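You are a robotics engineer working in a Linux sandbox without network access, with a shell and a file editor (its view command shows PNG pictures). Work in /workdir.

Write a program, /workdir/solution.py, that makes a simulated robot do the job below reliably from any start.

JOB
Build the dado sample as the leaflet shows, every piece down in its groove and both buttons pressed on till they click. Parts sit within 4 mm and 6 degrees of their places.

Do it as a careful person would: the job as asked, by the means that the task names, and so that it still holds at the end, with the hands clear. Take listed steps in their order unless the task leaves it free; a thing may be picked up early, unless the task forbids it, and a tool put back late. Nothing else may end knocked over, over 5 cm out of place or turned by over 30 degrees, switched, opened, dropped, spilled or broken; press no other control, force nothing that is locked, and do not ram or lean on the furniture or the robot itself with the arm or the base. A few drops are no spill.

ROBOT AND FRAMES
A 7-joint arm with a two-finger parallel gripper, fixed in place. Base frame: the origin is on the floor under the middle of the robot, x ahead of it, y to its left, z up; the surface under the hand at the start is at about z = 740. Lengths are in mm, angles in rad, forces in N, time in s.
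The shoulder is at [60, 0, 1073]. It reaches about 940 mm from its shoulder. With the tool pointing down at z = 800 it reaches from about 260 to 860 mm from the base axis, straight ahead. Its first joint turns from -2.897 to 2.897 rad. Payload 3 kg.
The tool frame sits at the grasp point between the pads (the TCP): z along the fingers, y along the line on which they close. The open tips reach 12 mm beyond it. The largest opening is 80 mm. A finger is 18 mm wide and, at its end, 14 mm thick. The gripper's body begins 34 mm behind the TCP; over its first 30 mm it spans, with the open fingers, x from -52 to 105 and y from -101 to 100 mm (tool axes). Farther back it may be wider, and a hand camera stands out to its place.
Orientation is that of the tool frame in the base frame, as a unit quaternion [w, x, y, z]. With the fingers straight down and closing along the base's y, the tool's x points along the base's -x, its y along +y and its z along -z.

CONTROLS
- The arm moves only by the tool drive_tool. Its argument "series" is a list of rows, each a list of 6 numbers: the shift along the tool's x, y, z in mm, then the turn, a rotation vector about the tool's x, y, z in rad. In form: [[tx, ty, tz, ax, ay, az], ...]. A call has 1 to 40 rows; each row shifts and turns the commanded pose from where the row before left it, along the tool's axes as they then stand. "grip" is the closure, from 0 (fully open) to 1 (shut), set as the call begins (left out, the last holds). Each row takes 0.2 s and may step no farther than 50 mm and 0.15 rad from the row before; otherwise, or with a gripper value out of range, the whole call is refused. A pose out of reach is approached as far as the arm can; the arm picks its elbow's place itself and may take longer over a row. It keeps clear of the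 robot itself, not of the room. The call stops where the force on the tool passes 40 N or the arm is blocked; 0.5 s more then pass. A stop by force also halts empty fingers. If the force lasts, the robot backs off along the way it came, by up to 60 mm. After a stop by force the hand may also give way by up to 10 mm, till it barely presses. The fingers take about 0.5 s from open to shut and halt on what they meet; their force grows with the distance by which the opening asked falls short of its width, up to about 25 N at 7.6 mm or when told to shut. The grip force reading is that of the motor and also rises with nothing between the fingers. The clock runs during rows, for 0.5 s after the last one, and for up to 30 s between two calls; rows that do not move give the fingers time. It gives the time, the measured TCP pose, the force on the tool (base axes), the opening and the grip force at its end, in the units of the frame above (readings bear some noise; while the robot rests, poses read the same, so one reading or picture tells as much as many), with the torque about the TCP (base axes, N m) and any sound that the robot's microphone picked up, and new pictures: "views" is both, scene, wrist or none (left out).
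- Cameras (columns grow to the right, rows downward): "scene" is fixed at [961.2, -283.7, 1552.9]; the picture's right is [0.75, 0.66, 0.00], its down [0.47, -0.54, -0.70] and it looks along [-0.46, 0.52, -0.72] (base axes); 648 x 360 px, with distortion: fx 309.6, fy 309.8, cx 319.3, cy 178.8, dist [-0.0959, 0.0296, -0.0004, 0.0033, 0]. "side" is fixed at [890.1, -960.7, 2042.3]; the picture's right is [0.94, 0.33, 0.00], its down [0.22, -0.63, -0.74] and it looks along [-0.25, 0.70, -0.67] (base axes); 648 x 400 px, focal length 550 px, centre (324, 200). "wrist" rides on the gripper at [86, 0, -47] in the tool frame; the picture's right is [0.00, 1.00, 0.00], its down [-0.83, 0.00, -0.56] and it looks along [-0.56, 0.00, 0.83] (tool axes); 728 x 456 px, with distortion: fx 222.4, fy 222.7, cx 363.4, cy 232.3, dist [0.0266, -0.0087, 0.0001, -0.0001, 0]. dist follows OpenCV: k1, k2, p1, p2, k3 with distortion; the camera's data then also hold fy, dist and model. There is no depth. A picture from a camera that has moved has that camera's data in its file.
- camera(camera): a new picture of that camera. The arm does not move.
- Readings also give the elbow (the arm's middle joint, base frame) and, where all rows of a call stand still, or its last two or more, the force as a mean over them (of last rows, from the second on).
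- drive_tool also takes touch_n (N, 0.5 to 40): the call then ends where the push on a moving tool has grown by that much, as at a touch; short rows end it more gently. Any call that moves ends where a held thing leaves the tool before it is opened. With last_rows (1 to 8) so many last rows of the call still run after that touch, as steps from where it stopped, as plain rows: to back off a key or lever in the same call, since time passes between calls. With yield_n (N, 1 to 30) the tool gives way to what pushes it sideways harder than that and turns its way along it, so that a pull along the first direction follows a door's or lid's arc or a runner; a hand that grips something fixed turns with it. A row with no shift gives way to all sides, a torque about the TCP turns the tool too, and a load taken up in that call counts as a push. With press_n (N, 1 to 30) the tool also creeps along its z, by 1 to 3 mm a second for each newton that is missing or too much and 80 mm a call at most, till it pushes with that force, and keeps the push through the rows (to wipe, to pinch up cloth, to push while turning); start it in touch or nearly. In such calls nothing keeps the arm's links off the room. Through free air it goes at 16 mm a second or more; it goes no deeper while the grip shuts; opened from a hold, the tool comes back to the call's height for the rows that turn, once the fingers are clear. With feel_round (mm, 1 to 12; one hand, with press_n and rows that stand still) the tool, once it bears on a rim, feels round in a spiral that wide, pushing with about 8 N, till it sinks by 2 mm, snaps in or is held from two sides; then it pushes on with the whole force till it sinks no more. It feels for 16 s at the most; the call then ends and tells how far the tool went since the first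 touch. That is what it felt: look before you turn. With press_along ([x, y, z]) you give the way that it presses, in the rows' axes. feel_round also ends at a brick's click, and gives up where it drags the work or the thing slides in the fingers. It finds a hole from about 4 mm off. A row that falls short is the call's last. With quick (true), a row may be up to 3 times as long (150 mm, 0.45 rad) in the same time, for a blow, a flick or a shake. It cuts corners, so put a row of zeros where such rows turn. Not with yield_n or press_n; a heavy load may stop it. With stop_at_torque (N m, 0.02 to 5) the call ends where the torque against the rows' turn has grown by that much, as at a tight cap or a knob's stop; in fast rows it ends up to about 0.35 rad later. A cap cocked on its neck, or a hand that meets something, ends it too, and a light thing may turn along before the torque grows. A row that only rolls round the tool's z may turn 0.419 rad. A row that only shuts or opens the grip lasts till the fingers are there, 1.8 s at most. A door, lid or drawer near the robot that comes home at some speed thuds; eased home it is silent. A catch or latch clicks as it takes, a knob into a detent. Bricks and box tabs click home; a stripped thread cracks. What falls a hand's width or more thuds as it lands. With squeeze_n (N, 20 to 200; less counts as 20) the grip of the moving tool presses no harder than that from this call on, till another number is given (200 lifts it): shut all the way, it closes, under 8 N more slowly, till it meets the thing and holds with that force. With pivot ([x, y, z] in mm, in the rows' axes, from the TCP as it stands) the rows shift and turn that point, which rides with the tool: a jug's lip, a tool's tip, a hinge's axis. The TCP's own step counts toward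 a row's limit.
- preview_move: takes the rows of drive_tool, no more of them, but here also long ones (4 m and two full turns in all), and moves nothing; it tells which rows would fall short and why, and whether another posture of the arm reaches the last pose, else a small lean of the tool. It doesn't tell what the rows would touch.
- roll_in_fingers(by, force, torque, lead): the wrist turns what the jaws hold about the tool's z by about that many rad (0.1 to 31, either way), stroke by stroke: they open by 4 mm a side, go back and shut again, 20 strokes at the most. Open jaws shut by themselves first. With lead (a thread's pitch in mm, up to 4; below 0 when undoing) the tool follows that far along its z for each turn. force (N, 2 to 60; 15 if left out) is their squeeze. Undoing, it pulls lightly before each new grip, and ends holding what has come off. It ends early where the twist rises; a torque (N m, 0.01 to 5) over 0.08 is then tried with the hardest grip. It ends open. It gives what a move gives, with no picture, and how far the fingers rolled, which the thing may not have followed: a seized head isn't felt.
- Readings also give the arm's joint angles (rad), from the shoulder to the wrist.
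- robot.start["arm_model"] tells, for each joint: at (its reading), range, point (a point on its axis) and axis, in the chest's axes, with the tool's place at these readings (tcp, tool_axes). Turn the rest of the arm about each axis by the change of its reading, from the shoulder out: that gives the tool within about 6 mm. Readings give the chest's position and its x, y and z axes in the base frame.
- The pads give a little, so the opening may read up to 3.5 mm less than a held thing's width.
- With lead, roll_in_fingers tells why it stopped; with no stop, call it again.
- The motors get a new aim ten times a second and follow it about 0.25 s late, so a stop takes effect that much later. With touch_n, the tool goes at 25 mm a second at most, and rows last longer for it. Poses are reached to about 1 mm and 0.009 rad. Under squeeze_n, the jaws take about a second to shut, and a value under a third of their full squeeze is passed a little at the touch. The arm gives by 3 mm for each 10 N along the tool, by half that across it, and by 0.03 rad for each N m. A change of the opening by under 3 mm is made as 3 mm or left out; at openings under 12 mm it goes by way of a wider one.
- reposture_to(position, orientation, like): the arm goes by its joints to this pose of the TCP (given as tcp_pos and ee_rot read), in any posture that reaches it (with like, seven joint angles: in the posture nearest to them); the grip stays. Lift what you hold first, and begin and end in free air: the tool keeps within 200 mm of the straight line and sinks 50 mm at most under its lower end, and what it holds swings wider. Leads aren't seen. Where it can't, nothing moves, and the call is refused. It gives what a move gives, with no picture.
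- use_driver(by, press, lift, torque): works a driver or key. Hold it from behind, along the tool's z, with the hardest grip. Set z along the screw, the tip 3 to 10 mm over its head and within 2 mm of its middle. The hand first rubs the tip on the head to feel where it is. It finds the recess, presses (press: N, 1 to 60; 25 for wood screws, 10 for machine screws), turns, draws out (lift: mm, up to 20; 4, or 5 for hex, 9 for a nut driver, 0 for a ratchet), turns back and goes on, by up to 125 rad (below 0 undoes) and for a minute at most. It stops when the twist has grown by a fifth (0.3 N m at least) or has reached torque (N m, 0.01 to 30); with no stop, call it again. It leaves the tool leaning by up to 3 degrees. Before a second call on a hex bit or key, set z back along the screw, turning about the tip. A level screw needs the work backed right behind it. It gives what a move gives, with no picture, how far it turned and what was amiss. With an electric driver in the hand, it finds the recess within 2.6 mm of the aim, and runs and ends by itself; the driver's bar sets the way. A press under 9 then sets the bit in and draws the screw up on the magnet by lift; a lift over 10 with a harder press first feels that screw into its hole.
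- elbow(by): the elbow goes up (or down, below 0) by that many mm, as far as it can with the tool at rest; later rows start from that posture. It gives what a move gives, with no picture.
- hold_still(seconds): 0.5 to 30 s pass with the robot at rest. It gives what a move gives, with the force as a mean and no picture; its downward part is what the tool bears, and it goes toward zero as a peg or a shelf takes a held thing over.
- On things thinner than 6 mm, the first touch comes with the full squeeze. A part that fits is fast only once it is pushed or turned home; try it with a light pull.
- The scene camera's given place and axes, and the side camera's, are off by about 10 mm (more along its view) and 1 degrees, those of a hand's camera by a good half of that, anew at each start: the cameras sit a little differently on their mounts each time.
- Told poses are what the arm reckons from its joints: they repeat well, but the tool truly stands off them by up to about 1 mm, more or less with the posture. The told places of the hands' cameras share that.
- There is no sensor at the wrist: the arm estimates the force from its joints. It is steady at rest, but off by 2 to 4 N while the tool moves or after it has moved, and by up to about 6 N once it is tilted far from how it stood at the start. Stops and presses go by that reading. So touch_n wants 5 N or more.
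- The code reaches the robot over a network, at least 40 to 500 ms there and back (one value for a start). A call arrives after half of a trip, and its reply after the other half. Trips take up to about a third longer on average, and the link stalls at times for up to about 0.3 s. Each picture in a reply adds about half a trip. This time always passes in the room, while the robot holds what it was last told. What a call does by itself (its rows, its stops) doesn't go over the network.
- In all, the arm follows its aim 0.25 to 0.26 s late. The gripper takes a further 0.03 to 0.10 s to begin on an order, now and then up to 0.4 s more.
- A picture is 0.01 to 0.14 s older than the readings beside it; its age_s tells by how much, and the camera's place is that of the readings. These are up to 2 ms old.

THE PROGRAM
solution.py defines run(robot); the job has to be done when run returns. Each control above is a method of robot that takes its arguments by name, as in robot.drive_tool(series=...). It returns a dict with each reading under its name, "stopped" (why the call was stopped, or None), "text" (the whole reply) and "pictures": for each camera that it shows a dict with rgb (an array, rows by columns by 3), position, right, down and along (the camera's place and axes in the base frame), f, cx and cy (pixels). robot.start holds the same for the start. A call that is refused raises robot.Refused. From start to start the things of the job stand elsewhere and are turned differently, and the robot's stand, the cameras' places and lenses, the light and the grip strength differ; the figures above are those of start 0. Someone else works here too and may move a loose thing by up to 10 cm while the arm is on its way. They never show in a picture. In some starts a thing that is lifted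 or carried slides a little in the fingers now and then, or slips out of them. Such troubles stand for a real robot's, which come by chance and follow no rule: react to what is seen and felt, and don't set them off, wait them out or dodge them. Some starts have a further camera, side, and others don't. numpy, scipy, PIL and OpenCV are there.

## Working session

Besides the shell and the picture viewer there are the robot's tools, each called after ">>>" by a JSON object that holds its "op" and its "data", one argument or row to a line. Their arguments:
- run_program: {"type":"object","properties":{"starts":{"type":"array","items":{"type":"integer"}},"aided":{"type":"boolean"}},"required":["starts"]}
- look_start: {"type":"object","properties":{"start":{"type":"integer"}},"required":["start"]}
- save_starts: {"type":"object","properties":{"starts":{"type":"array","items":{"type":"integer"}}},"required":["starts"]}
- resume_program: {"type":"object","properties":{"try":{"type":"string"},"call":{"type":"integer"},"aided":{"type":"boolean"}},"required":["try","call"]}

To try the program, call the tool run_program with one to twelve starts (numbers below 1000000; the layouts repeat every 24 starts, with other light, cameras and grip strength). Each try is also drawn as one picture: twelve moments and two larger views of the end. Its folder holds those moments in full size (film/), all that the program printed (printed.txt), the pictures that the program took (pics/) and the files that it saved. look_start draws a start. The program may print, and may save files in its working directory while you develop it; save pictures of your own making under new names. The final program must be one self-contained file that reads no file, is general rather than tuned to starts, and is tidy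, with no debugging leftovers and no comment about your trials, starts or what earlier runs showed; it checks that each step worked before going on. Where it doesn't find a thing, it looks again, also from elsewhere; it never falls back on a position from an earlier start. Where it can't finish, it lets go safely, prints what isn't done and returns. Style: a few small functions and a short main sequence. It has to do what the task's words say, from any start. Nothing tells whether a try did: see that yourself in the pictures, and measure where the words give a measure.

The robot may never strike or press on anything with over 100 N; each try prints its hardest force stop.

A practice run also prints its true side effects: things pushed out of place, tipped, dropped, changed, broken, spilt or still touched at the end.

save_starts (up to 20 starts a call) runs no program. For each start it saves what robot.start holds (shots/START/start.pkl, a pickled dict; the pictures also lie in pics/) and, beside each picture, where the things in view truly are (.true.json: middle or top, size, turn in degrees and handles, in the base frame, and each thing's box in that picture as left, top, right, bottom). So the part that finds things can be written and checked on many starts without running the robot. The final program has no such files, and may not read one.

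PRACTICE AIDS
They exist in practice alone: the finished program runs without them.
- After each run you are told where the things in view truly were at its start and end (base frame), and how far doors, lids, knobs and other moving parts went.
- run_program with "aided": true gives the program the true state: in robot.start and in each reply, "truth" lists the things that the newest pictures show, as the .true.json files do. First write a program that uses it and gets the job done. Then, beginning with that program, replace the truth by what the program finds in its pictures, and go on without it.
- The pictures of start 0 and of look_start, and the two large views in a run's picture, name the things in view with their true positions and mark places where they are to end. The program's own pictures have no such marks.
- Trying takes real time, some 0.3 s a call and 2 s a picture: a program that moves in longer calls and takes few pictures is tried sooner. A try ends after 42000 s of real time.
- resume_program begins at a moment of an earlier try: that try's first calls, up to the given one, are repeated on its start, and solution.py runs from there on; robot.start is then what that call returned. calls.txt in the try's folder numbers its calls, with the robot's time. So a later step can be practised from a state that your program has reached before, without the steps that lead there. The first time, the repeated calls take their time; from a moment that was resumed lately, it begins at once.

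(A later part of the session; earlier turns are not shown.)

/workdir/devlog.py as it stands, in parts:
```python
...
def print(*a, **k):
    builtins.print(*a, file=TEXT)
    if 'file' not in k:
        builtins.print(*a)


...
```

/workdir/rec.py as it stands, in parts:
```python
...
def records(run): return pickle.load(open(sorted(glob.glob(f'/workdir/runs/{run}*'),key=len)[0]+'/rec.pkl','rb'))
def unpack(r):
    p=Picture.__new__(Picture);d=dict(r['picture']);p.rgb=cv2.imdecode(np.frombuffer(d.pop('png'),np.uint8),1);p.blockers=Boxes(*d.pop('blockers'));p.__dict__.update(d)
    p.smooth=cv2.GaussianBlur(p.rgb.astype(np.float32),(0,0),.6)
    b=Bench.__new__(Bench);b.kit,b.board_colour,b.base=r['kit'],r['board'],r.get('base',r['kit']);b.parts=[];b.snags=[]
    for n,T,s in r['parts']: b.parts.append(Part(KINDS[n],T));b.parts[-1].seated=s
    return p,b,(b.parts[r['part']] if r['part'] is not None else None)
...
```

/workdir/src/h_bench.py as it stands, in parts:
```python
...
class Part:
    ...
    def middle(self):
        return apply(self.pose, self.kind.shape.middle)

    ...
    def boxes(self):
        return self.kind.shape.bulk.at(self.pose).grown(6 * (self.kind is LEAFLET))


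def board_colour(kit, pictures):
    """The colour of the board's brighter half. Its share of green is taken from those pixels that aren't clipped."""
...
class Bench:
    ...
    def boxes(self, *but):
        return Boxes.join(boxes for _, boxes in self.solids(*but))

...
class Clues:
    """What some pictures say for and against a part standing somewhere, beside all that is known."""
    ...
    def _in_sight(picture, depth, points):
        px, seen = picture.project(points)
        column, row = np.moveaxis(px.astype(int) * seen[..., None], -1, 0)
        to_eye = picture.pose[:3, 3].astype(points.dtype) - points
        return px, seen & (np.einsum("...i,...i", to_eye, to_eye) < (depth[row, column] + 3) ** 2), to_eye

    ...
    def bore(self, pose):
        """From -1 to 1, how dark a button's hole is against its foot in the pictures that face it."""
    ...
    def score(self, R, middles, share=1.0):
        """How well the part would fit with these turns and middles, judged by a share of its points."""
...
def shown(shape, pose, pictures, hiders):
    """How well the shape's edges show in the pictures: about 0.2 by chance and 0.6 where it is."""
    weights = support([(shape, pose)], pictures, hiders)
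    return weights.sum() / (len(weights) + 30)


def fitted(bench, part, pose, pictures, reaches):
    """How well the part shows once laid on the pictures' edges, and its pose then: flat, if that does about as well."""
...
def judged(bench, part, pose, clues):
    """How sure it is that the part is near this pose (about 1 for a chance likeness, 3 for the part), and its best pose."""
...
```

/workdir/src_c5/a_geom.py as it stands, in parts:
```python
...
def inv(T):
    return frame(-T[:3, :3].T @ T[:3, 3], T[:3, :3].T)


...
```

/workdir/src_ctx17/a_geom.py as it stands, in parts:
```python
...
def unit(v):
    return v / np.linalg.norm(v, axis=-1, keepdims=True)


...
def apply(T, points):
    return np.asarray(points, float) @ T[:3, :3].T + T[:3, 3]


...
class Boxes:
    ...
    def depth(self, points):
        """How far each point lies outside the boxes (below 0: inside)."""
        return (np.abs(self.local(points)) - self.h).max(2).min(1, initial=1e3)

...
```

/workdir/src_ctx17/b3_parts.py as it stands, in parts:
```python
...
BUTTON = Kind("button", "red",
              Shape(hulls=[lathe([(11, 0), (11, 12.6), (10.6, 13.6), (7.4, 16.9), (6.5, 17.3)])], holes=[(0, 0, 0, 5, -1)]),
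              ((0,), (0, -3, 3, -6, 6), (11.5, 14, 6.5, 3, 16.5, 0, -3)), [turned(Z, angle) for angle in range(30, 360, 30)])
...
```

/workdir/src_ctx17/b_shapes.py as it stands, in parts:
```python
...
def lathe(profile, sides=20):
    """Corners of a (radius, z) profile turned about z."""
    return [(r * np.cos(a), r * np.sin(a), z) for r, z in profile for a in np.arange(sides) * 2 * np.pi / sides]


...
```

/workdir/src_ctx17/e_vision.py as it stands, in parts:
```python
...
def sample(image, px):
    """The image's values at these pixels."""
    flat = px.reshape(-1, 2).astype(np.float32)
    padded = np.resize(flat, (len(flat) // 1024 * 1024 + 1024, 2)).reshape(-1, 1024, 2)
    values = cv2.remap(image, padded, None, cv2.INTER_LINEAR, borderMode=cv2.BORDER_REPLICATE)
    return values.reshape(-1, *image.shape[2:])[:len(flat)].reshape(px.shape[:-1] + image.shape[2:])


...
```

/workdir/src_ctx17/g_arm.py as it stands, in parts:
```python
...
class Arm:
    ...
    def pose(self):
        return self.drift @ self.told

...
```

```bash
cd /workdir && sed -n 1,280p src/j_work.py
```

```text
# ---------------------------------------------------------------- looking round

SURVEY = [(0, -90, 6, 90), (-360, -80, 18, 90), (-340, -20, 7, 0), (-100, -80, 16, -90), (130, -20, 32, 90),
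          (340, -20, 7, 180), (360, -80, 18, 90)]  # x and y of what is looked at, the camera's lean and its bearing
OTHER_VIEWS = sorted(itertools.product((0, 15, -15, 30), (0, 30, -30, 60, -60, 100, -100, 140, -140, 180), (0, 50, 100, 180)),
                     key=lambda change: np.abs(change) @ (2, 1, 0.7))
STORE = {SKIRTING: -92, SHOE: -136, TOP_RAIL: -184, CHAIR_RAIL: -238.5}
UNSEEN = Boxes.of([(*TABLE_SPAN[:4], 0, 260)])


class Trouble(Exception):
    """Something didn't go as planned."""


def demand(condition, complaint):
    if not condition:
        raise Trouble(complaint)


def bearing_of(way):
    return np.degrees(np.arctan2(way[1], way[0]))


class Scout:
    """Takes the hand's camera round and keeps the bench's account of things true."""

    def __init__(self, robot):
        self.arm, self.held, self.grasp = Arm(robot), None, None
        pictures = [Picture(data, self.arm.pose, 80) for data in robot.start["pictures"].values()]
        self.bench = Bench(spot_board(pictures)[0], pictures)

    def hazards(self):
        """All that stands about, with much, little and no room round each loose part in case it has been moved."""
        loose = [apply(part.pose, part.kind.shape.corners) for part in self.bench.loose(self.held)]
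        return [Boxes.join([self.bench.boxes(self.held),
                            Boxes.of([np.c_[corners.min(0) - (room, room, 0), corners.max(0) + (room, room, 0)] for corners in loose if room])])
                for room in (90, 30, 0)]

    def spread(self):
        """Opens the hand wide, higher up if there is no room for that where it is."""
        while hand_boxes(80).at(self.arm.pose).gap(self.bench.boxes()) < 8 and self.arm.rise(25):
            pass
        self.arm.grip(80)

    def aim(self, target, lean, bearing, distance, hazards, hiders=NOTHING):
        """Points the camera at a target from about that side, or from as near to that as the arm can get."""
        arm = self.arm
        for boxes, (tip, turn, further) in itertools.product((hiders, NOTHING), OTHER_VIEWS):
            tool = arm.looking(target, lean + tip, bearing + turn, distance + further)
            hand = hand_boxes(80).at(tool)
            if min(hand.gap(hazards[0]), hand.gap(ROBOT_FOOT)) < 25 or boxes.hides(apply(tool, arm.camera[:3, 3]), target[None])[0]:
                continue
            if arm.joints.strain(arm.joints.posture(tool)) < 0.7 and arm.travel(tool, hazards):
                return True
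        return False

    def survey(self, turn=0):
        """Pictures of the whole table from well above it."""
        kit = self.bench.kit
        hazards = [UNSEEN.at(kit).grown(-less) for less in (0, 70)] + self.hazards() * bool(self.bench.parts)
        self.spread()
        pictures = [self.arm.picture() for x, y, lean, bearing in SURVEY
                    if self.aim(apply(kit, (x, y, 0)), lean, bearing + turn + bearing_of(kit[:3, 0]), 430, hazards)]
        demand(len(pictures) > 2, "the arm can't get round the table")
        return pictures

    def find_kit(self):
        """Finds the board, and from its edges how the camera really sits. Gives the pictures that this took."""
        for turn in (0, 25, -25):
            pictures = self.survey(turn)
            rough = spot_board(pictures)[0]
            mount, kit, merit = max((calibrate(pictures, rough @ frame(y * Y)) for y in (-15, 0, 15)), key=lambda fit: fit[2])
            self.bench = Bench(kit, pictures)
            LOG(self, 'kit', None, None, len(pictures), '%.2f' % merit, delta(np.eye(4), mount), delta(rough, kit))
            if merit > 0.2:
                self.arm.mount = mount
                for picture in pictures:
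                    picture.pose = picture.pose @ mount
                return pictures
        raise Trouble("the board isn't to be seen")

    def take_stock(self):
        """Finds the leaflet and the parts, long ones first, and has a closer look at those that don't show well."""
        pictures, doubtful = self.find_kit(), []
        bench = self.bench
        bench.parts = [Part(BEADBOARD, bench.kit @ frame((x, y, 0))) for x in (-RACK_X, RACK_X) for y in RACK_YS]
        for kind in (LEAFLET, CHAIR_RAIL, SKIRTING, TOP_RAIL, SHOE, POST, POST, PLINTH, PLINTH, BUTTON, BUTTON):
            part = Part(kind, bench.kit @ frame(STORE[kind] * Y) if kind in STORE else None)
            (sure, part.pose), part.pictures = search(bench, part, pictures, bench.spots(kind), 4), pictures
            bench.parts.append(part)
            if sure < LIKELY + 0.3 and kind is not LEAFLET:
                doubtful.append(part)
            LOG(self, 'stock', None, part, '%.1f' % sure, where(self, kind, part.pose))
        LOG(self, 'survey', pictures, None)
        self.locate_all(doubtful)

    def locate_all(self, parts):
        """Parts that aren't found now are looked for again when they are needed."""
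        for part in parts:
            try:
                self.locate(part)
            except Trouble as trouble:
                print("Going on:", trouble)

    def check(self, parts, pictures):
        """Locates those of the parts that these pictures don't show where they are thought to be."""
        self.locate_all([part for part in parts if part.pose is None
                         or judged(self.bench, part, part.pose, Clues(self.bench, part, pictures))[0] < LIKELY])

    def look(self, near_base=False):
        """A picture whose place has been set right by the kit's edges in it, and the tool's place with it."""
        picture, bench = self.arm.picture(), self.bench
        if self.held:
            self.held.pose = picture.tool @ self.grasp
        self.arm.drift = bench.register(picture, near_base, self.held)
        picture.move(self.arm.drift)
        if self.held:
            self.held.pose = picture.tool @ self.grasp
        return picture

    def locate(self, part):
        """Finds the part from close by and from three sides, looking further afield if it has gone."""
        bench, distance = self.bench, 150 + 0.35 * part.kind.shape.size.max()
        self.spread()
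        for turn in (0, 25, -25, 40):
            if part.pose is None:
                seek(bench, part, self.survey(turn))
                LOG(self, 'sought', None, part, '%.1f' % bench.sure, where(self, part.kind, part.pose))
            thought, was, spots = part.pose, part.middle, bench.spots(part.kind)
            part.pictures = [self.look() for side in (-70, 0, 70)
                             if self.aim(was, 25, bearing_of(was) + side + turn, distance, self.hazards(), bench.boxes(part))]
            near = spots[np.linalg.norm((spots - was)[:, :2], axis=1) < 170]
            sure, part.pose = search(bench, part, part.pictures, near, 3) if part.pictures else (0, part.pose)
            LOG(self, 'locate', part.pictures, part, '%.1f' % sure, where(self, part.kind, part.pose), 'moved %.1f' % np.linalg.norm(part.middle - was))
            unmoved = turn == 0 and part.kind.same(part.pose, thought, 6, 30)
            if sure < LIKELY - 0.3 * unmoved:
                part.pose = None
            elif np.linalg.norm(part.middle - was) < 40:
                part.pose, part.checked = part.kind.unrolled(part.pose), part.checked + 1
                return
        raise Trouble(f"a {part.kind.name} isn't to be found")

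    def make_sure(self, part):
        """Locates a part that is lost, or that looks much the same either way up and hasn't been seen from close by."""
        if part.pose is None or part.kind in (PLINTH, CHAIR_RAIL, BUTTON) and not part.checked:
            self.locate(part)

    def look_at_held(self, near_base, slack=0.35):
        """Finds how the part sits between the pads. False if it doesn't show."""
        picture, part = self.look(near_base), self.held
        merit, pose = in_hand(self.bench, part, picture, slack)
        change = delta(np.eye(4), inv(picture.tool) @ pose @ inv(self.grasp))  # DEV
        if merit > 0.22:
            part.pose, self.grasp = pose, inv(picture.tool) @ pose
        LOG(self, 'held', picture, part, '%.2f' % merit, change, self.bench.note, 'base %.2f' % self.bench.merit, delta(np.eye(4), self.bench.own), delta(picture.tool, self.arm.told))
        return merit > 0.22

    def find_base(self):
        """Looks whether the base is still where it was."""
        bench = self.bench
        for distance in (420, 260):
            if self.aim(apply(bench.base, 30 * Z), 25, bearing_of(bench.base[:3, 1]), distance, self.hazards()):
                self.look(True)
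                LOG(self, 'base', None, None, '%.2f' % bench.merit, delta(bench.kit, bench.base))


# ---------------------------------------------------------------- the work

PECKS = [(0.5 * k ** 0.5 * np.sin(2.4 * k), 0.5 * k ** 0.5 * np.cos(2.4 * k), 0) for k in (0, *range(2, 18))]  # a sunflower
SEATINGS = {None: [(0, 0, 0, 0), (0, 4, 1, 0), (0, 4, -1, 0), (0, 8, 0, 0)],  # how a part may sit: slid along, raised, tipped, rolled
            SHOE: [(0, 2.5, 0, 0.37), (0, 2.5, 0, -0.37)], BEADBOARD: [(-2.2, 0, 0, 0), (-2.2, 8, 0, 0)]}


def squared(grasp, planned):
    """The part's pose in the hand once the pads have centred it and laid it flat."""
    off = grasp @ inv(planned)
    return frame(off[:3, 3] * (1, 0, 1), rotvec(off) * Y) @ planned


class Builder(Scout):
    """Moves the parts."""

    def go(self, tool):
        load = self.held.kind.shape.bulk.at(self.grasp) if self.held else NOTHING
        hazards = self.hazards() + [self.bench.boxes(self.held).grown(-10)]
        demand(self.arm.travel(tool, hazards, load), self.arm.reply["stopped"] or "there is no way for the arm")

    def lower(self, by, force=6):
        """Goes straight down, till something is touched at the latest."""
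        steps = between(self.arm.pose, shifted(self.arm.pose, -by * Z), 1.5)
        self.arm.drive(steps[:4] + steps[4:-7:3] + steps[4:][-7:], touch_n=force)
        self.check_hold()

    def check_hold(self):
        demand(not self.held or self.arm.opening > self.held.kind.shape.size.min() - 4, "a part has left the fingers")

    def clearance(self, part, tool):
        """How far the tool has to be raised for the fingers to be well above the part."""
        return max(45, part.boxes.corners()[:, 2].max() + 20 - finger_boxes(40).at(tool).corners()[:, 2].min())

    def hover(self, part, move):
        """Goes over the part and looks again. False if it isn't as the move takes it to be."""
        planned, tool, others = part.pose, part.pose @ move.like @ move.hold.tool, self.bench.boxes(part)
        over = shifted(tool, self.clearance(part, tool) * Z)
        if hand_boxes(self.arm.opening).at(over).gap(others) < 8:
            self.arm.grip(room_for(tool, move.hold.width, others)[0])
        part.misses.append(tool)
        self.go(over)
        part.misses.pop()
        picture = self.look()
        _, pose = fitted(self.bench, part, planned, [*part.pictures, picture], (6, 4, 3, 2, 1.5))
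        near, along = shown(part.kind.shape, pose, [picture], others), (inv(planned) @ pose)[0, 3]
        if part.kind is BEADBOARD and abs(along) < 7:  # seen edge on, it hardly shows how far off it is
            pose = pose @ frame((np.clip(along, -0.6, 0.6) - along) * X)
        LOG(self, 'hover', picture, part, '%.2f %.2f' % (_, near), delta(planned, pose))
        if near < 0.25 / 3 ** part.checked - 0.01:
            self.locate(part)
            return False
        part.pose, part.pictures = pose, [*part.pictures, picture]
        return part.kind.same(pose, planned, 5)

    def pick(self, part, move):
        arm, hold = self.arm, move.hold
        part.pose = part.pose @ move.like
        tool = part.pose @ hold.tool
        part.misses.append(tool)
        arm.grip(room_for(tool, hold.width, self.bench.boxes(part))[0])
        along_pads = unit(Z - tool[2, 1] * tool[:3, 1])
        arm.settle(shifted(tool, (self.clearance(part, tool) - 12) * along_pads), within=0.6)
        arm.drive([*between(arm.pose, tool), tool], touch_n=6)
        LOG(self, 'down', None, part, delta(tool, arm.pose), arm.reply['stopped'], '%.1f' % arm.opening)
        demand(apart(arm.pose, tool)[0] < 2.5, f"the fingers don't get round the {part.kind.name}")
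        arm.grip(0)
        LOG(self, 'grip', None, part, delta(tool, arm.pose), '%.1f' % arm.opening, arm.reply['gripper_force'])
        thickness = part.kind.shape.size[np.abs(hold.tool[:3, 1]).argmax()]
        demand(thickness - 4.5 < arm.opening < hold.width + 2.5, f"the fingers have missed the {part.kind.name}")
        part.pictures, part.misses = [], []
        self.held, self.grasp = part, squared(inv(arm.pose) @ part.pose, inv(hold.tool))
        demand(arm.rise(30), f"the {part.kind.name} doesn't come up")

    def underside(self, place):
        """The corners, in the tool's frame, that the held part stands on at that place."""
        corners = self.held.kind.shape.corners
        heights = apply(place, corners)[:, 2]
        return apply(self.grasp, corners[heights < heights.min() + 1])

    def heights(self, place):
        """How far these corners are above that place."""
        corners = self.underside(place)
        return (apply(self.arm.pose, corners) - apply(place @ inv(self.grasp), corners))[:, 2]

    def come_over(self, place, height, within):
        self.arm.settle(shifted(place, height * Z) @ inv(self.grasp), self.underside(place), within)

    def carry(self, place, height, near_base):
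        self.go(shifted(place, height * Z) @ inv(self.grasp))
        self.check_hold()
        shows = self.look_at_held(near_base, 0.8)
        hand = hand_boxes(self.arm.opening).at(place @ inv(self.grasp))
        demand((shows or self.held.kind is BUTTON or not near_base) and hand.gap(self.bench.boxes(self.held)) > -2.5,
               f"the {self.held.kind.name} has slid too far in the fingers")

    def put_down(self, place):
        """Puts the held part on a rest, feeling for the slot with a rail on end. A rest where that fails stays among the snags."""
        kind = self.held.kind
        pecks, slack = (PECKS, 4) if kind.long and abs(place[2, 0]) > 0.9 else (PECKS[:1], 9)
        self.bench.snags.append(kind.shape.bulk.at(place).grown(15))
        self.carry(place, 25, False)
        for peck in pecks:
            self.come_over(shifted(place, 1.6 * np.array(peck)), 12, 0.6)
            self.lower(self.heights(place).min() + 6)
            LOG(self, 'floor', None, self.held, delta(place, self.arm.pose @ self.grasp), bool(self.arm.reply['stopped']))
            if self.heights(place).min() < slack:
                self.bench.snags.pop()
                return self.let_go()
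        raise Trouble(f"the {kind.name} doesn't get down to its rest")

    def enter(self, seat, mouth, stop, pecks):
```

```bash
cd /workdir && sed -n 281,520p src/j_work.py; cat src/k_main.py
```

```text
        """Takes the held part through a mouth down to a stop (heights above its seat) by small tries. Gives the one that went."""
        arm, part, base = self.arm, self.held, self.bench
        for peck in pecks:
            height = self.heights(base.base @ seat).min()
            if height < mouth + 6:
                arm.drive([shifted(arm.pose, (mouth + 9 - height) * Z)])
                self.look_at_held(True)
            place = base.base @ seat
            self.lower(self.heights(place).min() - mouth - 4)
            self.come_over(place @ frame(peck), mouth + 2.5, 0.25)
            before = delta(place, arm.pose @ self.grasp)  # DEV
            self.lower(mouth + 2.5 - (stop or -4))
            touched = arm.reply['stopped']  # DEV
            if part.kind.long:
                self.look_at_held(True)
            LOG(self, 'peck', None, part, mouth, np.round(peck[:2], 1), before, '->', delta(place, arm.pose @ self.grasp), '%.1f' % self.heights(place).max(), bool(touched))
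            if self.heights(place).max() < min(stop + 6 if stop else 10, mouth - 2.5):
                return peck
        raise Trouble(f"the {part.kind.name} doesn't go in")

    def insert(self, place, mouths):
        """Carries the held part over its place on the base, takes it down through the mouths above that, and lets go."""
        seat, pecks = inv(self.bench.base) @ place, PECKS
        self.carry(place, mouths[0] + 22, True)
        for mouth, stop in zip(mouths, [mouth + 5 for mouth in mouths[1:]] + [0]):
            went = self.enter(seat, mouth, stop, pecks)
            pecks = sorted(PECKS, key=lambda peck: peck != went)
        lever = (self.arm.pose[:3, 3] - place[:3, 3]) @ place[:3, 0]
        if abs(lever) > 30:  # draws a rail's far end off the groove's rim, should it ride there
            self.arm.drive([shifted(self.arm.pose, np.sign(lever) * by * place[:3, 0] + 0.5 * Z) for by in (1, 2, 2, 0.8, 0.8)])
        self.let_go()

    def let_go(self):
        arm, part = self.arm, self.held
        part.pose, part.checked, self.held = arm.pose @ self.grasp, 0, None
        arm.grip(room_for(arm.pose, arm.opening + 0.5, self.bench.boxes(part))[0])
        arm.rise(self.clearance(part, arm.pose))

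    def shove(self, shove):
        """Slides a part that the fingers can't get round, by pushing it or with the fingertips pressed on it."""
        arm = self.arm
        arm.grip(shove.opening)
        self.go(shifted(shove.tool, 45 * Z))
        self.look()
        arm.settle(shifted(shove.tool, 12 * Z), within=0.6)
        arm.drive(between(arm.pose, shifted(shove.tool, -shove.press * Z), 1), touch_n=6)
        force = dict(press_n=shove.press, press_along=(-arm.pose[2, :3]).tolist()) if shove.press else dict(touch_n=12)
        arm.drive(between(arm.pose, shifted(arm.pose, shove.shift), 2), **force)
        LOG(self, 'shove', None, None, shove.press, shove.shift, delta(shove.tool, arm.pose), arm.reply['stopped'])
        arm.drive([shifted(arm.pose, 4 * (Z if shove.press else -unit(shove.shift)))])
        arm.rise(50)

    def rake(self, stroke):
        """Slides a part that is beyond the hand's reach with the far end of the held rail, and puts the rail down."""
        arm = self.arm
        self.carry(stroke.place, 25, False)
        self.come_over(stroke.place, 0, 1)
        LOG(self, 'set', self.look(), self.held, delta(stroke.place, arm.pose @ self.grasp), arm.reply['stopped'])
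        arm.drive(between(arm.pose, shifted(arm.pose, stroke.shift), 4), touch_n=12)
        LOG(self, 'rake', self.look(), self.held, stroke.shift, delta(stroke.place, arm.pose @ self.grasp), arm.reply['stopped'])
        arm.drive([shifted(arm.pose, -8 * unit(stroke.shift))])
        self.check_hold()
        self.set_down()

    def dislodge(self, part, planner, goals, rests):
        """Shifts a part that can't be taken where it lies: with a shove, in an askew hold, or with the top rail as a rake."""
        shove, askew = planner.first_shove(goals, rests), planner.askew_holds()
        if shove:
            self.shove(shove)
            part.pose = shifted(part.pose, 0.8 * shove.shift)
        elif not (askew and self.park(part, pinned=(part,), holds=askew)):
            stroke = next((stroke for stroke in planner.strokes(goals, rests)
                           if self.take(stroke.rake, [(stroke.place, 0)], pinned=(part,), holds=[stroke.hold])), None)
            demand(stroke, f"there is no way to take the {part.kind.name}")
            self.rake(stroke)
            part.pose = shifted(part.pose, 0.8 * stroke.shift)
        self.locate(part)

    def park(self, part, keep_clear=NOTHING, pinned=(), holds=()):
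        """Puts a part aside, the same way up, and outside the room before the base if it can. False if there is no way."""
        self.make_sure(part)
        rests = [(rest, cost + extra) for room, extra in ((WORK_ROOM.at(self.bench.kit), 0), (NOTHING, 0 if holds else 8))
                 for rest, cost in rests_for(self.bench, part, Boxes.join([keep_clear, room])) if rest[2, :3] @ part.pose[2, :3] > 0.7]
        move = self.take(part, rests, 0, keep_clear, pinned, holds)
        if move:
            self.put_down(move.place)
        return bool(move)

    def take(self, part, goals, mouth=0, keep_clear=NOTHING, pinned=(), holds=()):
        """Picks a part up so that it can go to one of the goals, and gives that move.

        It goes by way of rests if need be, and moves aside what is in the way, but for the pinned.
        """
        bench, stuck = self.bench, []
        for _ in range(14):
            self.make_sure(part)
            planner = Planner(self.arm.joints, bench, part, bench.loose(part, *pinned, *stuck), mouth, holds)
            rests = rests_for(bench, part, keep_clear)
            move = planner.first_move(part.pose, goals, rests)
            LOG(self, 'plan', None, part, move and plan_words(self, part, move))
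            if not move and pinned:
                return None
            if not move and not part.checked:
                self.locate(part)
            elif not move:
                self.dislodge(part, planner, goals, rests)
            elif move.blockers:
                if not self.park(move.blockers[0], Boxes.join([keep_clear, move.room.grown(15)]), (*pinned, part)):
                    stuck.append(move.blockers[0])
            elif self.hover(part, move):
                self.pick(part, move)
                if move.last:
                    return move
                self.put_down(move.place)
        raise Trouble(f"the {part.kind.name} doesn't get to its place")

    def remote(self, part):
        """Whether a small part lies where the work will bar the way to it, or a button at arm's length."""
        return part.pose is not None and (part.kind in (PLINTH, BUTTON) and BEHIND.at(self.bench.kit).hides(TABLE_Z * Z, part.middle[None])[0]
                                          or part.kind is BUTTON and np.linalg.norm(part.middle[:2]) > 820)

    def fetch(self, part):
        """Brings such a part to the front before the work begins."""
        for _ in range(3):
            if self.remote(part):
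                try:
                    self.park(part)
                except Trouble as trouble:
                    print("Trying again:", trouble)
                    self.recover()

    def set_down(self):
        """Puts the held part on a rest, or else on whatever is under it."""
        arm, part = self.arm, self.held
        for _ in range(3):
            if self.held and arm.opening > 5:
                arm.rise(30)
                planner = Planner(arm.joints, self.bench, part, holds=[Hold(inv(self.grasp), arm.opening, 0)])
                rest = planner.best_rest(rests_for(self.bench, part))
                with contextlib.suppress(Trouble):
                    demand(rest is not None, "there is no rest")
                    self.put_down(rest)
        if self.held and arm.opening > 5:
            arm.drive(between(arm.pose, shifted(arm.pose, -400 * Z)), touch_n=6)
            self.let_go()

    def recover(self):
        """Gets the hand free after some trouble, and finds what it has lost."""
        self.set_down()
        lost, self.held = self.held, None
        self.arm.grip(max(self.arm.opening, 20))
        self.arm.rise(60)
        if lost:
            self.seek_dropped(lost)

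    def seek_dropped(self, part):
        """Finds where a part has landed, looking first under the hand, and whatever it has knocked away."""
        bench, part.pose, part.checked = self.bench, self.arm.pose @ self.grasp, 0
        floor = ground(bench.boxes(part), part.middle[None])[0]
        part.pose = shifted(part.pose, (floor - part.boxes.corners()[:, 2].min()) * Z)
        near = [other for other in bench.loose(part) if other.boxes.gap(part.boxes, 130) < 130]
        self.locate_all([part])
        self.check(near, part.pictures)

    def stand_up(self, button):
        """Turns a button that lies on its head or its side onto its foot."""
        for _ in range(5):
            if not button.checked:
                self.locate(button)
            if button.pose[2, 2] > 0.8:
                return
            self.put_down(self.take(button, next_faces(self.bench, button)).place)
        raise Trouble("a button won't stand up")

    def press(self, home, clicks):
        """Presses a button on with the shut fingers, harder each time, till there has been one more click."""
        arm, top = self.arm, apply(home, BUTTON.shape.size[2] * Z)
        tools = [tips_at(top, turned(Z, bearing_of(home[:3, 0]) + yaw) @ turned(Y, 180 + lean), 0)
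                 for yaw in range(0, 360, 90) for lean in (0, 12, -12, 24, -24)]
        tool = min(tools, key=lambda T: arm.joints.strain(arm.joints.posture(shifted(T, 45 * Z))) + 40 * T[2, 2] + apart(T, arm.pose)[1] / 200)
        arm.grip(0)
        self.go(shifted(tool, 25 * Z))
        for force in (15, 26, 40):
            if arm.clicks == clicks:
                arm.settle(shifted(tool, 10 * Z), within=0.6)
                arm.drive(between(arm.pose, shifted(tool, -29 * Z), 1.1), touch_n=force)
                LOG(self, 'press', None, None, force, delta(tool, arm.pose), arm.reply['ft_force'], arm.reply.get('heard'))
                arm.rise(12)
        arm.rise(45)
        demand(arm.clicks > clicks, "a button doesn't click")

    def sits(self, part, home):
        """Whether the part is seen to be down in its place, rather than riding on a rim with one end or both."""
        bench, shape, evidence = self.bench, part.kind.shape, 0
        for side in (None, 0, 35, -35)[int(part.kind.long):]:
            if side is not None:
                self.aim(part.middle, 50, bearing_of(bench.base[:3, 1]) + side, 150 + shape.size[0] / 5, self.hazards())
            picture, hiders, fits = self.look(True), bench.boxes(part), []
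            for along, up, tip, roll in SEATINGS[None] + SEATINGS.get(part.kind, []):
                pose = home @ frame((along, 0, up), (roll, tip * 8 / max(shape.size[0], 200), 0))
                pose = align([(shape, pose)], [picture], hiders, frame(part.middle), [0.7] * 3 + [0.01] * 3, (5, 4, 3, 2, 1.5)) @ pose
                fits.append((shown(shape, pose, [picture], hiders) - 0.004 * up, pose))
            merit, pose = max(fits, key=lambda fit: fit[0])
            LOG(self, 'after', picture, part, side, '%.2f' % merit, delta(home, pose), *('%.2f' % fit[0] for fit in fits), 'base %.2f' % bench.merit, delta(bench.kit, bench.base))
            down = part.kind.down_in(pose, home)
            evidence += merit if down else -merit
            if down and (merit > 0.3 or evidence > 0.8):
                return True
        return False

    def fit(self, kind, foot, mouths):
        """One step of the leaflet."""
        bench, clicks = self.bench, self.arm.clicks

        def home():
            return bench.base @ frame(foot)
        part = min((p for p in bench.parts if p.kind is kind and not p.seated),
                   key=lambda p: 1e4 if p.pose is None else np.linalg.norm(p.middle - home()[:3, 3]))
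        for attempt in range(9):
            try:
                if attempt in (3, 6):
                    self.check([p for p in bench.parts if p.kind is not LEAFLET and not p.seated], self.survey())
                if attempt:
                    self.find_base()
                    self.locate(part)
                if not attempt or not kind.down_in(part.pose, home() @ frame(2.5 * (kind is BUTTON) * Z)):
                    if kind is BUTTON:
                        self.stand_up(part)
                    self.insert(self.take(part, [(home() @ like, 0) for like in kind.alike], mouths[0]).place, mouths)
                    demand(kind is BUTTON or self.sits(part, min((home() @ like for like in kind.alike), key=lambda T: apart(T, part.pose)[1])),
                           f"the {kind.name} doesn't sit in its place")
                if kind is BUTTON:
                    self.press(home(), clicks)
                part.pose, part.seated = home(), True
                return
            except Trouble as trouble:
                print("Trying again:", trouble)
                self.recover()
        raise Trouble(f"the {kind.name} can't be fitted")


def run(robot):
    builder, to_do = Builder(robot), list(STEPS)
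    try:
        builder.take_stock()
        for part in builder.bench.parts:
            builder.fetch(part)
        while to_do:
            builder.fit(*to_do[0])
            to_do.pop(0)
        print("The sample is built and both buttons have clicked.")
    except Exception as trouble:
        print(f"Giving up, as {trouble}. Not fitted:", ", ".join(kind.name for kind, _, _ in to_do))
        __import__('traceback').print_exc(limit=-4, file=__import__('sys').stdout)  # DEV
        builder.set_down()
    builder.arm.rise(80)
    builder.arm.grip(80)
```

```bash
cd /workdir; ps aux | grep t90 | head -3; cat rec.py; cat mkfinal.py; cat build.sh; cat tmain.py
```

```text
agent    21954  0.0  0.0   4320  2668 ?        S    00:59   0:00 grep t90
from lib import *
KINDS={k.name:k for k in (LEAFLET,CHAIR_RAIL,SKIRTING,TOP_RAIL,SHOE,POST,PLINTH,BUTTON,BEADBOARD)}
def records(run): return pickle.load(open(sorted(glob.glob(f'/workdir/runs/{run}*'),key=len)[0]+'/rec.pkl','rb'))
def unpack(r):
    p=Picture.__new__(Picture);d=dict(r['picture']);p.rgb=cv2.imdecode(np.frombuffer(d.pop('png'),np.uint8),1);p.blockers=Boxes(*d.pop('blockers'));p.__dict__.update(d)
    p.smooth=cv2.GaussianBlur(p.rgb.astype(np.float32),(0,0),.6)
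    b=Bench.__new__(Bench);b.kit,b.board_colour,b.base=r['kit'],r['board'],r.get('base',r['kit']);b.parts=[];b.snags=[]
    for n,T,s in r['parts']: b.parts.append(Part(KINDS[n],T));b.parts[-1].seated=s
    return p,b,(b.parts[r['part']] if r['part'] is not None else None)
def show(r,box=None,s=1,what='all'):
    p,b,part=unpack(r)
    things={'all':[(FITTINGS,b.kit),(BASE,b.base)]+[q.body for q in b.parts if q.pose is not None],'part':[(FITTINGS,b.kit),(BASE,b.base)]+([part.body] if part and part.pose is not None else []),'none':None}[what]
    return overlay(p,things,box,s,b.boxes(part).grown(-.3))
def revive(run,n):
    """an offline Builder at record n"""
    r=records(run)[n];p,b,part=unpack(r);s=int(sorted(glob.glob(f'/workdir/runs/{run}*'),key=len)[0].split('start')[1].split('_')[0])
    st=survey(s%24)[0]
    if os.path.exists(f'/workdir/shots/{s}/start.pkl'): st=pickle.load(open(f'/workdir/shots/{s}/start.pkl','rb'))
    B=Builder.__new__(Builder);B.bench=b;B.arm=Arm(type('R',(),dict(start=st)));B.arm.mount,B.arm.drift=r['mount'],r['drift']
    T=inv(r['drift'])@p.tool;x,y,z,w=Rotation.from_matrix(T[:3,:3]).as_quat()
    B.arm.reply=dict(tcp_pos=T[:3,3],ee_rot=[w,x,y,z],gripper_width=80,t=0,stopped=None);B.arm.reply['joint angles']=r['q']
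    B.grasp=r['grasp'];B.held=None if r['held'] is None else b.parts[r['held']]
    return B,part,p
if __name__=='__main__':
    R=records(sys.argv[1]);a=sys.argv
    box=eval(a[5]) if len(a)>5 else None
    mont([show(R[int(i)],box,float(a[3]) if len(a)>3 else 1,a[4] if len(a)>4 else 'all') for i in a[2].split(',')],cols=int(a[6]) if len(a)>6 else min(2,len(a[2].split(','))))
# final.py = src without the dev lines; checks names
import glob,ast,builtins,re,collections,symtable
files=['a_geom','b_shapes','b2_kit','b3_parts','c_arm','e_vision','f_find','g_arm','h_bench','i_plan','j_work','k_main']
text=''.join(l for f in files for l in open(f'/workdir/src/{f}.py') if 'LOG(' not in l and '# DEV' not in l)
open('/workdir/final.py','w').write(text)
tree=ast.parse(text);top=symtable.symtable(text,'f','exec');known={s.get_name() for s in top.get_symbols() if s.is_assigned() or s.is_imported() or s.is_namespace()}|set(dir(builtins))
def walk(t):
    for s in t.get_symbols():
        if s.is_global() and s.is_referenced() and s.get_name() not in known: print('UNDEFINED',t.get_name(),s.get_name())
    for c in t.get_children(): walk(c)
walk(top)
for f in ast.walk(tree):
    if isinstance(f,ast.FunctionDef):
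        st={n.id for n in ast.walk(f) if isinstance(n,ast.Name) and isinstance(n.ctx,ast.Store)}|{a.arg for a in f.args.args}
        ld={n.id for n in ast.walk(f) if isinstance(n,ast.Name) and isinstance(n.ctx,ast.Load)}
        for n in st-ld-{'_','self'}: print('unused in',f.name,n)
        if f.end_lineno-f.lineno>27: print('long',f.name,f.end_lineno-f.lineno)
words=collections.Counter(re.findall(r'\w+',text))
for n in ast.walk(tree):
    name=n.name if isinstance(n,(ast.FunctionDef,ast.ClassDef)) else n.id if isinstance(n,ast.Name) and n.id.isupper() else n.attr if isinstance(n,ast.Attribute) and isinstance(n.ctx,ast.Store) else None
    if name and words[name]<2 and name!='run': print('never used',name)
st={n.attr for n in ast.walk(tree) if isinstance(n,ast.Attribute) and isinstance(n.ctx,ast.Store)};ld={n.attr for n in ast.walk(tree) if isinstance(n,ast.Attribute) and isinstance(n.ctx,ast.Load)}
print('attrs only stored',st-ld,'| lines',text.count('\n'),'widest',max(map(len,text.split('\n'))),'over 130:',sum(len(l)>130 for l in text.split('\n')))
#!/bin/bash
# usage: build.sh main.py [more.py]  -> solution.py
cd /workdir; cat src/a_geom.py src/b_shapes.py src/b2_kit.py src/b3_parts.py src/c_arm.py src/e_vision.py src/f_find.py src/g_arm.py src/h_*.py src/i_*.py src/j_*.py src/k_main.py "$@" > solution.py; python -m py_compile solution.py


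class Spy:
    def __init__(self, robot):
        self.robot, self.start, self.Refused, self.n = robot, robot.start, robot.Refused, 0

    def __getattr__(self, name):
        def call(**k):
            self.n += 1
            r = getattr(self.robot, name)(**k)
            if name != 'camera':
                rows = np.array(k.get('series', [[0] * 6]))
                CALLS.append('%d %.1f %s %d %s %s q %s at %s F %s w %.1f %s' % (
                    self.n, r['t'], name[:5], len(rows), np.round(rows.sum(0)[:3], 1), {a: b for a, b in k.items() if a in ('touch_n', 'grip', 'press_n')},
                    ' '.join('%.2f' % a for a in r['joint angles']), r['tcp_pos'], r['ft_force'], r['gripper_width'], (r['stopped'] or '')[:70]))
                if r['stopped'] and 'touch_n' not in k and len(STOPS) < 4:
                    STOPS.append(self.n)
                    self.robot.camera(camera='scene')
                    self.n += 1
                r.pop('stops so far', 0)
                if {a for a in r if 'in row' not in a} - KEYS:
                    CALLS.append('   keys %s' % {a: r[a] for a in set(r) - KEYS if a not in ('pictures', 'text') and KEYS})
                    KEYS.update(set(r) - {'sound', 'sounds', 'heard'})
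            return r
        return call


CALLS, STOPS, KEYS = [], [], set()


real_run = run


def run(robot):
    try:
        if 'begin' not in globals():
            return real_run(Spy(robot))
        builder = begin(Spy(robot))
        done = sum(p.seated for p in builder.bench.parts)
        for part in builder.bench.parts * (not done):
            builder.fetch(part)
        for step in STEPS[done:done + globals().get('LIMIT', 99)]:
            builder.fit(*step)
        print('RESULT done')
    finally:
        SAVE()
        open('calls.log', 'w').write('\n'.join(CALLS))
```

```bash
cd /workdir && export OMP_NUM_THREADS=1; cat > t101.py <<'E'
from rec import *
R=records('044_start89')
for k in [n for n,r in enumerate(R) if r['tag']=='locate' and r['parts'][r['part']][0]=='button' and (n+1==len(R) or R[n+1]['t']!=r['t'])]:
    ns=[n for n,r in enumerate(R) if r['tag']=='locate' and r['t']==R[k]['t']]
    p,b,part=unpack(R[k]);pics=[unpack(R[j])[0] for j in ns]
    clues=Clues(b,part,pics)
    def w(T):
        L=inv(b.kit)@T;return '%s %s merit %.2f score %.2f bore %.2f'%(np.round(apply(L,BUTTON.shape.middle)),np.round(L[:3,2],2),shown(BUTTON.shape,T,pics,b.boxes(part)),clues.score(T[None,:3,:3],apply(T,BUTTON.shape.middle[None]))[0],clues.bore(T))
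    print(k,'found',w(part.pose))
    s,P=judged(b,part,part.pose,clues);print('   judged %.2f'%s,w(P))
    for flip in BUTTON.flips:
        m,P=fitted(b,part,part.pose@flip,pics,(5,3,2,1.5));print('      flip %.2f'%m,w(P))
E
python t101.py
```

```text
9 found [-331.   62.    9.] [-0.  0.  1.] merit 0.63 score 1.80 bore 0.00
   judged 3.07 [-331.   62.    9.] [-0.  0.  1.] merit 0.63 score 1.80 bore 0.00
      flip 0.63 [-331.   62.    9.] [-0.  0.  1.] merit 0.63 score 1.80 bore 0.00
      flip 0.42 [-331.   62.    4.] [-0.01 -0.01 -1.  ] merit 0.47 score 1.33 bore -1.00
      flip 0.40 [-330.   62.    6.] [ 0.97 -0.26  0.03] merit 0.45 score 0.80 bore -1.00
      flip 0.37 [-331.   63.    8.] [0.33 0.94 0.02] merit 0.41 score 1.26 bore -1.00
      flip 0.33 [-332.   62.    8.] [-0.95  0.32 -0.  ] merit 0.36 score 1.09 bore -1.00
      flip 0.39 [-332.   61.    6.] [-0.26 -0.97  0.05] merit 0.44 score 1.42 bore 0.00
14 found [127.  96.  -3.] [ 0. -0. -1.] merit 0.49 score 1.79 bore 0.33
   judged 2.91 [127.  96.  -3.] [ 0. -0. -1.] merit 0.49 score 1.79 bore 0.33
      flip 0.49 [127.  96.  -3.] [ 0. -0. -1.] merit 0.49 score 1.79 bore 0.33
      flip 0.29 [127.  96.  -4.] [ 0.02 -0.02  1.  ] merit 0.39 score 0.92 bore 0.00
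      flip 0.37 [126.  97.  -0.] [-0.66  0.75 -0.  ] merit 0.37 score 0.97 bore 0.00
      flip 0.35 [128.  97.  -0.] [0.81 0.58 0.  ] merit 0.35 score 0.62 bore -1.00
      flip 0.33 [128.  95.  -0.] [ 0.52 -0.85  0.  ] merit 0.33 score 0.51 bore 0.00
      flip 0.35 [126.  95.  -0.] [-0.82 -0.58 -0.  ] merit 0.35 score 0.87 bore 0.00
116 found [-476. -220.    2.] [0.03 0.01 1.  ] merit 0.52 score 1.52 bore 0.00
   judged 2.39 [-476. -220.    2.] [0.05 0.01 1.  ] merit 0.54 score 1.57 bore 0.00
      flip 0.41 [-476. -220.    2.] [0.05 0.01 1.  ] merit 0.54 score 1.56 bore 0.00
      flip 0.42 [-476. -220.   -3.] [ 0. -0. -1.] merit 0.42 score 2.20 bore 0.09
      flip 0.28 [-477. -221.   -0.] [ 0.14 -0.99  0.  ] merit 0.28 score 0.93 bore 0.00
      flip 0.25 [-475. -220.   -0.] [1.   0.02 0.  ] merit 0.25 score 1.14 bore -1.00
      flip 0.18 [-476. -219.   -0.] [-0.06  1.   -0.  ] merit 0.18 score 1.09 bore -1.00
      flip 0.18 [-477. -220.    2.] [-1.   -0.06  0.02] merit 0.24 score 0.90 bore -1.00
138 found [   4. -156.    9.] [ 0. -0. -1.] merit 0.37 score 2.22 bore 0.61
   judged 3.21 [   4. -156.    9.] [ 0. -0. -1.] merit 0.37 score 2.22 bore 0.61
      flip 0.37 [   4. -156.    9.] [ 0. -0. -1.] merit 0.37 score 2.22 bore 0.61
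      flip 0.26 [   4. -156.   13.] [0.01 0.03 1.  ] merit 0.35 score 1.27 bore 0.00
      flip 0.16 [   3. -156.   11.] [ 0.57  0.82 -0.  ] merit 0.16 score 1.01 bore -1.00
      flip 0.20 [   5. -156.   11.] [ 0.81 -0.59  0.  ] merit 0.20 score 1.29 bore -1.00
      flip 0.25 [   4. -156.   11.] [-0.64 -0.77 -0.  ] merit 0.25 score 1.32 bore 0.00
      flip 0.15 [   4. -155.   11.] [-0.83  0.56 -0.  ] merit 0.15 score 1.17 bore -1.00
143 found [-266. -201.   25.] [-0.07 -0.97  0.24] merit 0.25 score 1.55 bore 0.00
   judged 1.95 [-265. -201.   26.] [ 0.91 -0.16 -0.37] merit 0.27 score 1.07 bore 1.00
      flip 0.24 [-266. -201.   25.] [-0.08 -0.97  0.25] merit 0.27 score 1.52 bore 0.00
      flip 0.13 [-266. -201.   26.] [ 0.06  0.98 -0.19] merit 0.14 score 0.82 bore -0.95
      flip 0.17 [-265. -201.   25.] [0.42 0.2  0.89] merit 0.19 score 1.17 bore 0.00
      flip 0.22 [-266. -200.   25.] [-0.9  0.2  0.4] merit 0.24 score 0.93 bore 0.00
      flip 0.17 [-266. -201.   24.] [-0.36 -0.19 -0.91] merit 0.18 score 0.80 bore -1.00
      flip 0.27 [-265. -200.   26.] [ 0.92 -0.12 -0.37] merit 0.30 score 1.10 bore 1.00
148 found [  12. -158.   11.] [-0.45 -0.89  0.  ] merit 0.30 score 1.41 bore 0.00
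   judged 2.03 [  12. -158.   11.] [-0.42 -0.91  0.  ] merit 0.31 score 1.41 bore 0.00
      flip 0.31 [  12. -158.   11.] [-0.43 -0.9   0.  ] merit 0.31 score 1.41 bore 0.00
      flip 0.19 [  12. -159.   11.] [ 0.51  0.86 -0.  ] merit 0.19 score 1.03 bore -0.99
      flip 0.17 [  12. -157.    9.] [-0.  0.  1.] merit 0.17 score 1.30 bore 0.00
      flip 0.18 [  12. -158.   11.] [-0.88  0.48 -0.  ] merit 0.18 score 1.11 bore -0.98
      flip 0.12 [  12. -158.    9.] [ 0. -0. -1.] merit 0.12 score 0.92 bore -1.00
      flip 0.23 [  13. -157.   11.] [ 0.89 -0.46  0.  ] merit 0.23 score 1.17 bore -1.00
153 found [   9. -159.    9.] [-0.  0.  1.] merit 0.29 score 1.81 bore 0.00
   judged 2.35 [   9. -159.    9.] [-0.  0.  1.] merit 0.27 score 1.80 bore 0.00
      flip 0.28 [   9. -159.    9.] [-0.  0.  1.] merit 0.28 score 1.80 bore 0.00
      flip 0.14 [   9. -159.    6.] [-0.02 -0.01 -1.  ] merit 0.19 score 1.04 bore -1.00
      flip 0.17 [   9. -159.   11.] [-0.5  -0.87  0.  ] merit 0.17 score 0.93 bore 0.00
      flip 0.15 [   9. -159.   11.] [ 0.88 -0.47  0.  ] merit 0.15 score 1.02 bore -1.00
      flip 0.17 [   8. -159.   11.] [ 0.5   0.87 -0.  ] merit 0.17 score 0.99 bore -1.00
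      flip 0.15 [   8. -158.    8.] [-0.88  0.48  0.04] merit 0.20 score 1.01 bore 0.00
158 found [-507. -220.   -3.] [-0.  0.  1.] merit 0.49 score 2.14 bore 0.00
   judged 3.12 [-507. -220.   -3.] [-0.  0.  1.] merit 0.49 score 2.14 bore 0.00
      flip 0.49 [-507. -220.   -3.] [-0.  0.  1.] merit 0.49 score 2.14 bore 0.00
      flip 0.19 [-507. -220.   -5.] [ 0.   -0.03 -1.  ] merit 0.26 score 1.77 bore -1.00
      flip 0.19 [-506. -221.   -0.] [-0.53 -0.85  0.  ] merit 0.19 score 1.13 bore -1.00
      flip 0.16 [-506. -221.   -4.] [ 0.86 -0.5  -0.01] merit 0.21 score 1.57 bore 0.00
      flip 0.19 [-507. -220.   -3.] [ 0.52  0.85 -0.01] merit 0.25 score 1.45 bore -1.00
      flip 0.19 [-507. -220.   -0.] [-0.88  0.47 -0.  ] merit 0.19 score 1.26 bore -1.00
```

```bash
cd /workdir && export OMP_NUM_THREADS=1; pkill -f t90.py; cat > t102.py <<'E'
# features of each flip for every recorded close look at a button / plinth / chair rail
from rec import *
out=[]
for d in sorted(glob.glob('runs/03[89]_start*')+glob.glob('runs/04[034]_start*'))[int(sys.argv[1])::2]:
    run=d[5:]
    if not os.path.exists(d+'/rec.pkl'): continue
    R=records(run);S=[r for r in R if r['tag']=='survey'];S=[r for r in S if r['t']==S[0]['t']]
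    P=[unpack(r)[0] for r in S];_,b,_=unpack(S[0]);colour=board_colour(b.kit,P)
    groups={}
    for n,r in enumerate(R):
        if r['tag']=='locate' and r['parts'][r['part']][0]=='button': groups.setdefault(r['t'],[]).append(n)
    for ns in groups.values():
        ps=[unpack(R[k])[0] for k in ns];_,b,part=unpack(R[ns[-1]]);b.board_colour=colour
        c=Clues(b,part,ps);logged=part.pose;o=b.boxes(part)
        pose=fitted(b,part,logged,ps,(8,6,4,3,2))[1];rows=[]
        for flip in BUTTON.flips:
            m,T=fitted(b,part,pose@flip,ps,(5,3,2,1.5))
            darks=[]
            for p,dep,_,_ in c.views:
                px,seen,to_eye=c._in_sight(p,dep,apply(T,[(0,0,0),*lathe([(8,0)],8),*lathe([(3,0)],8)]))
                darks.append((seen[0],-unit(to_eye[0])@T[:3,2],sample(p.smooth,px)))
            rows.append(dict(m=m,T=T,L=inv(b.kit)@T,s=c.score(T[None,:3,:3],apply(T,BUTTON.shape.middle[None]))[0],bore=c.bore(T),darks=darks,gap=o.depth(apply(T,c.shape.corners)).min()))
        out.append(dict(run=run,n=ns[-1],k=len(ns),logged=inv(b.kit)@logged,rows=rows))
    pickle.dump(out,open(f'cache/flips{sys.argv[1]}.pkl','wb'))
E
time (python t102.py 0 & python t102.py 1; wait)
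```

```text
real	3m32.934s
user	6m32.309s
sys	0m2.999s
```

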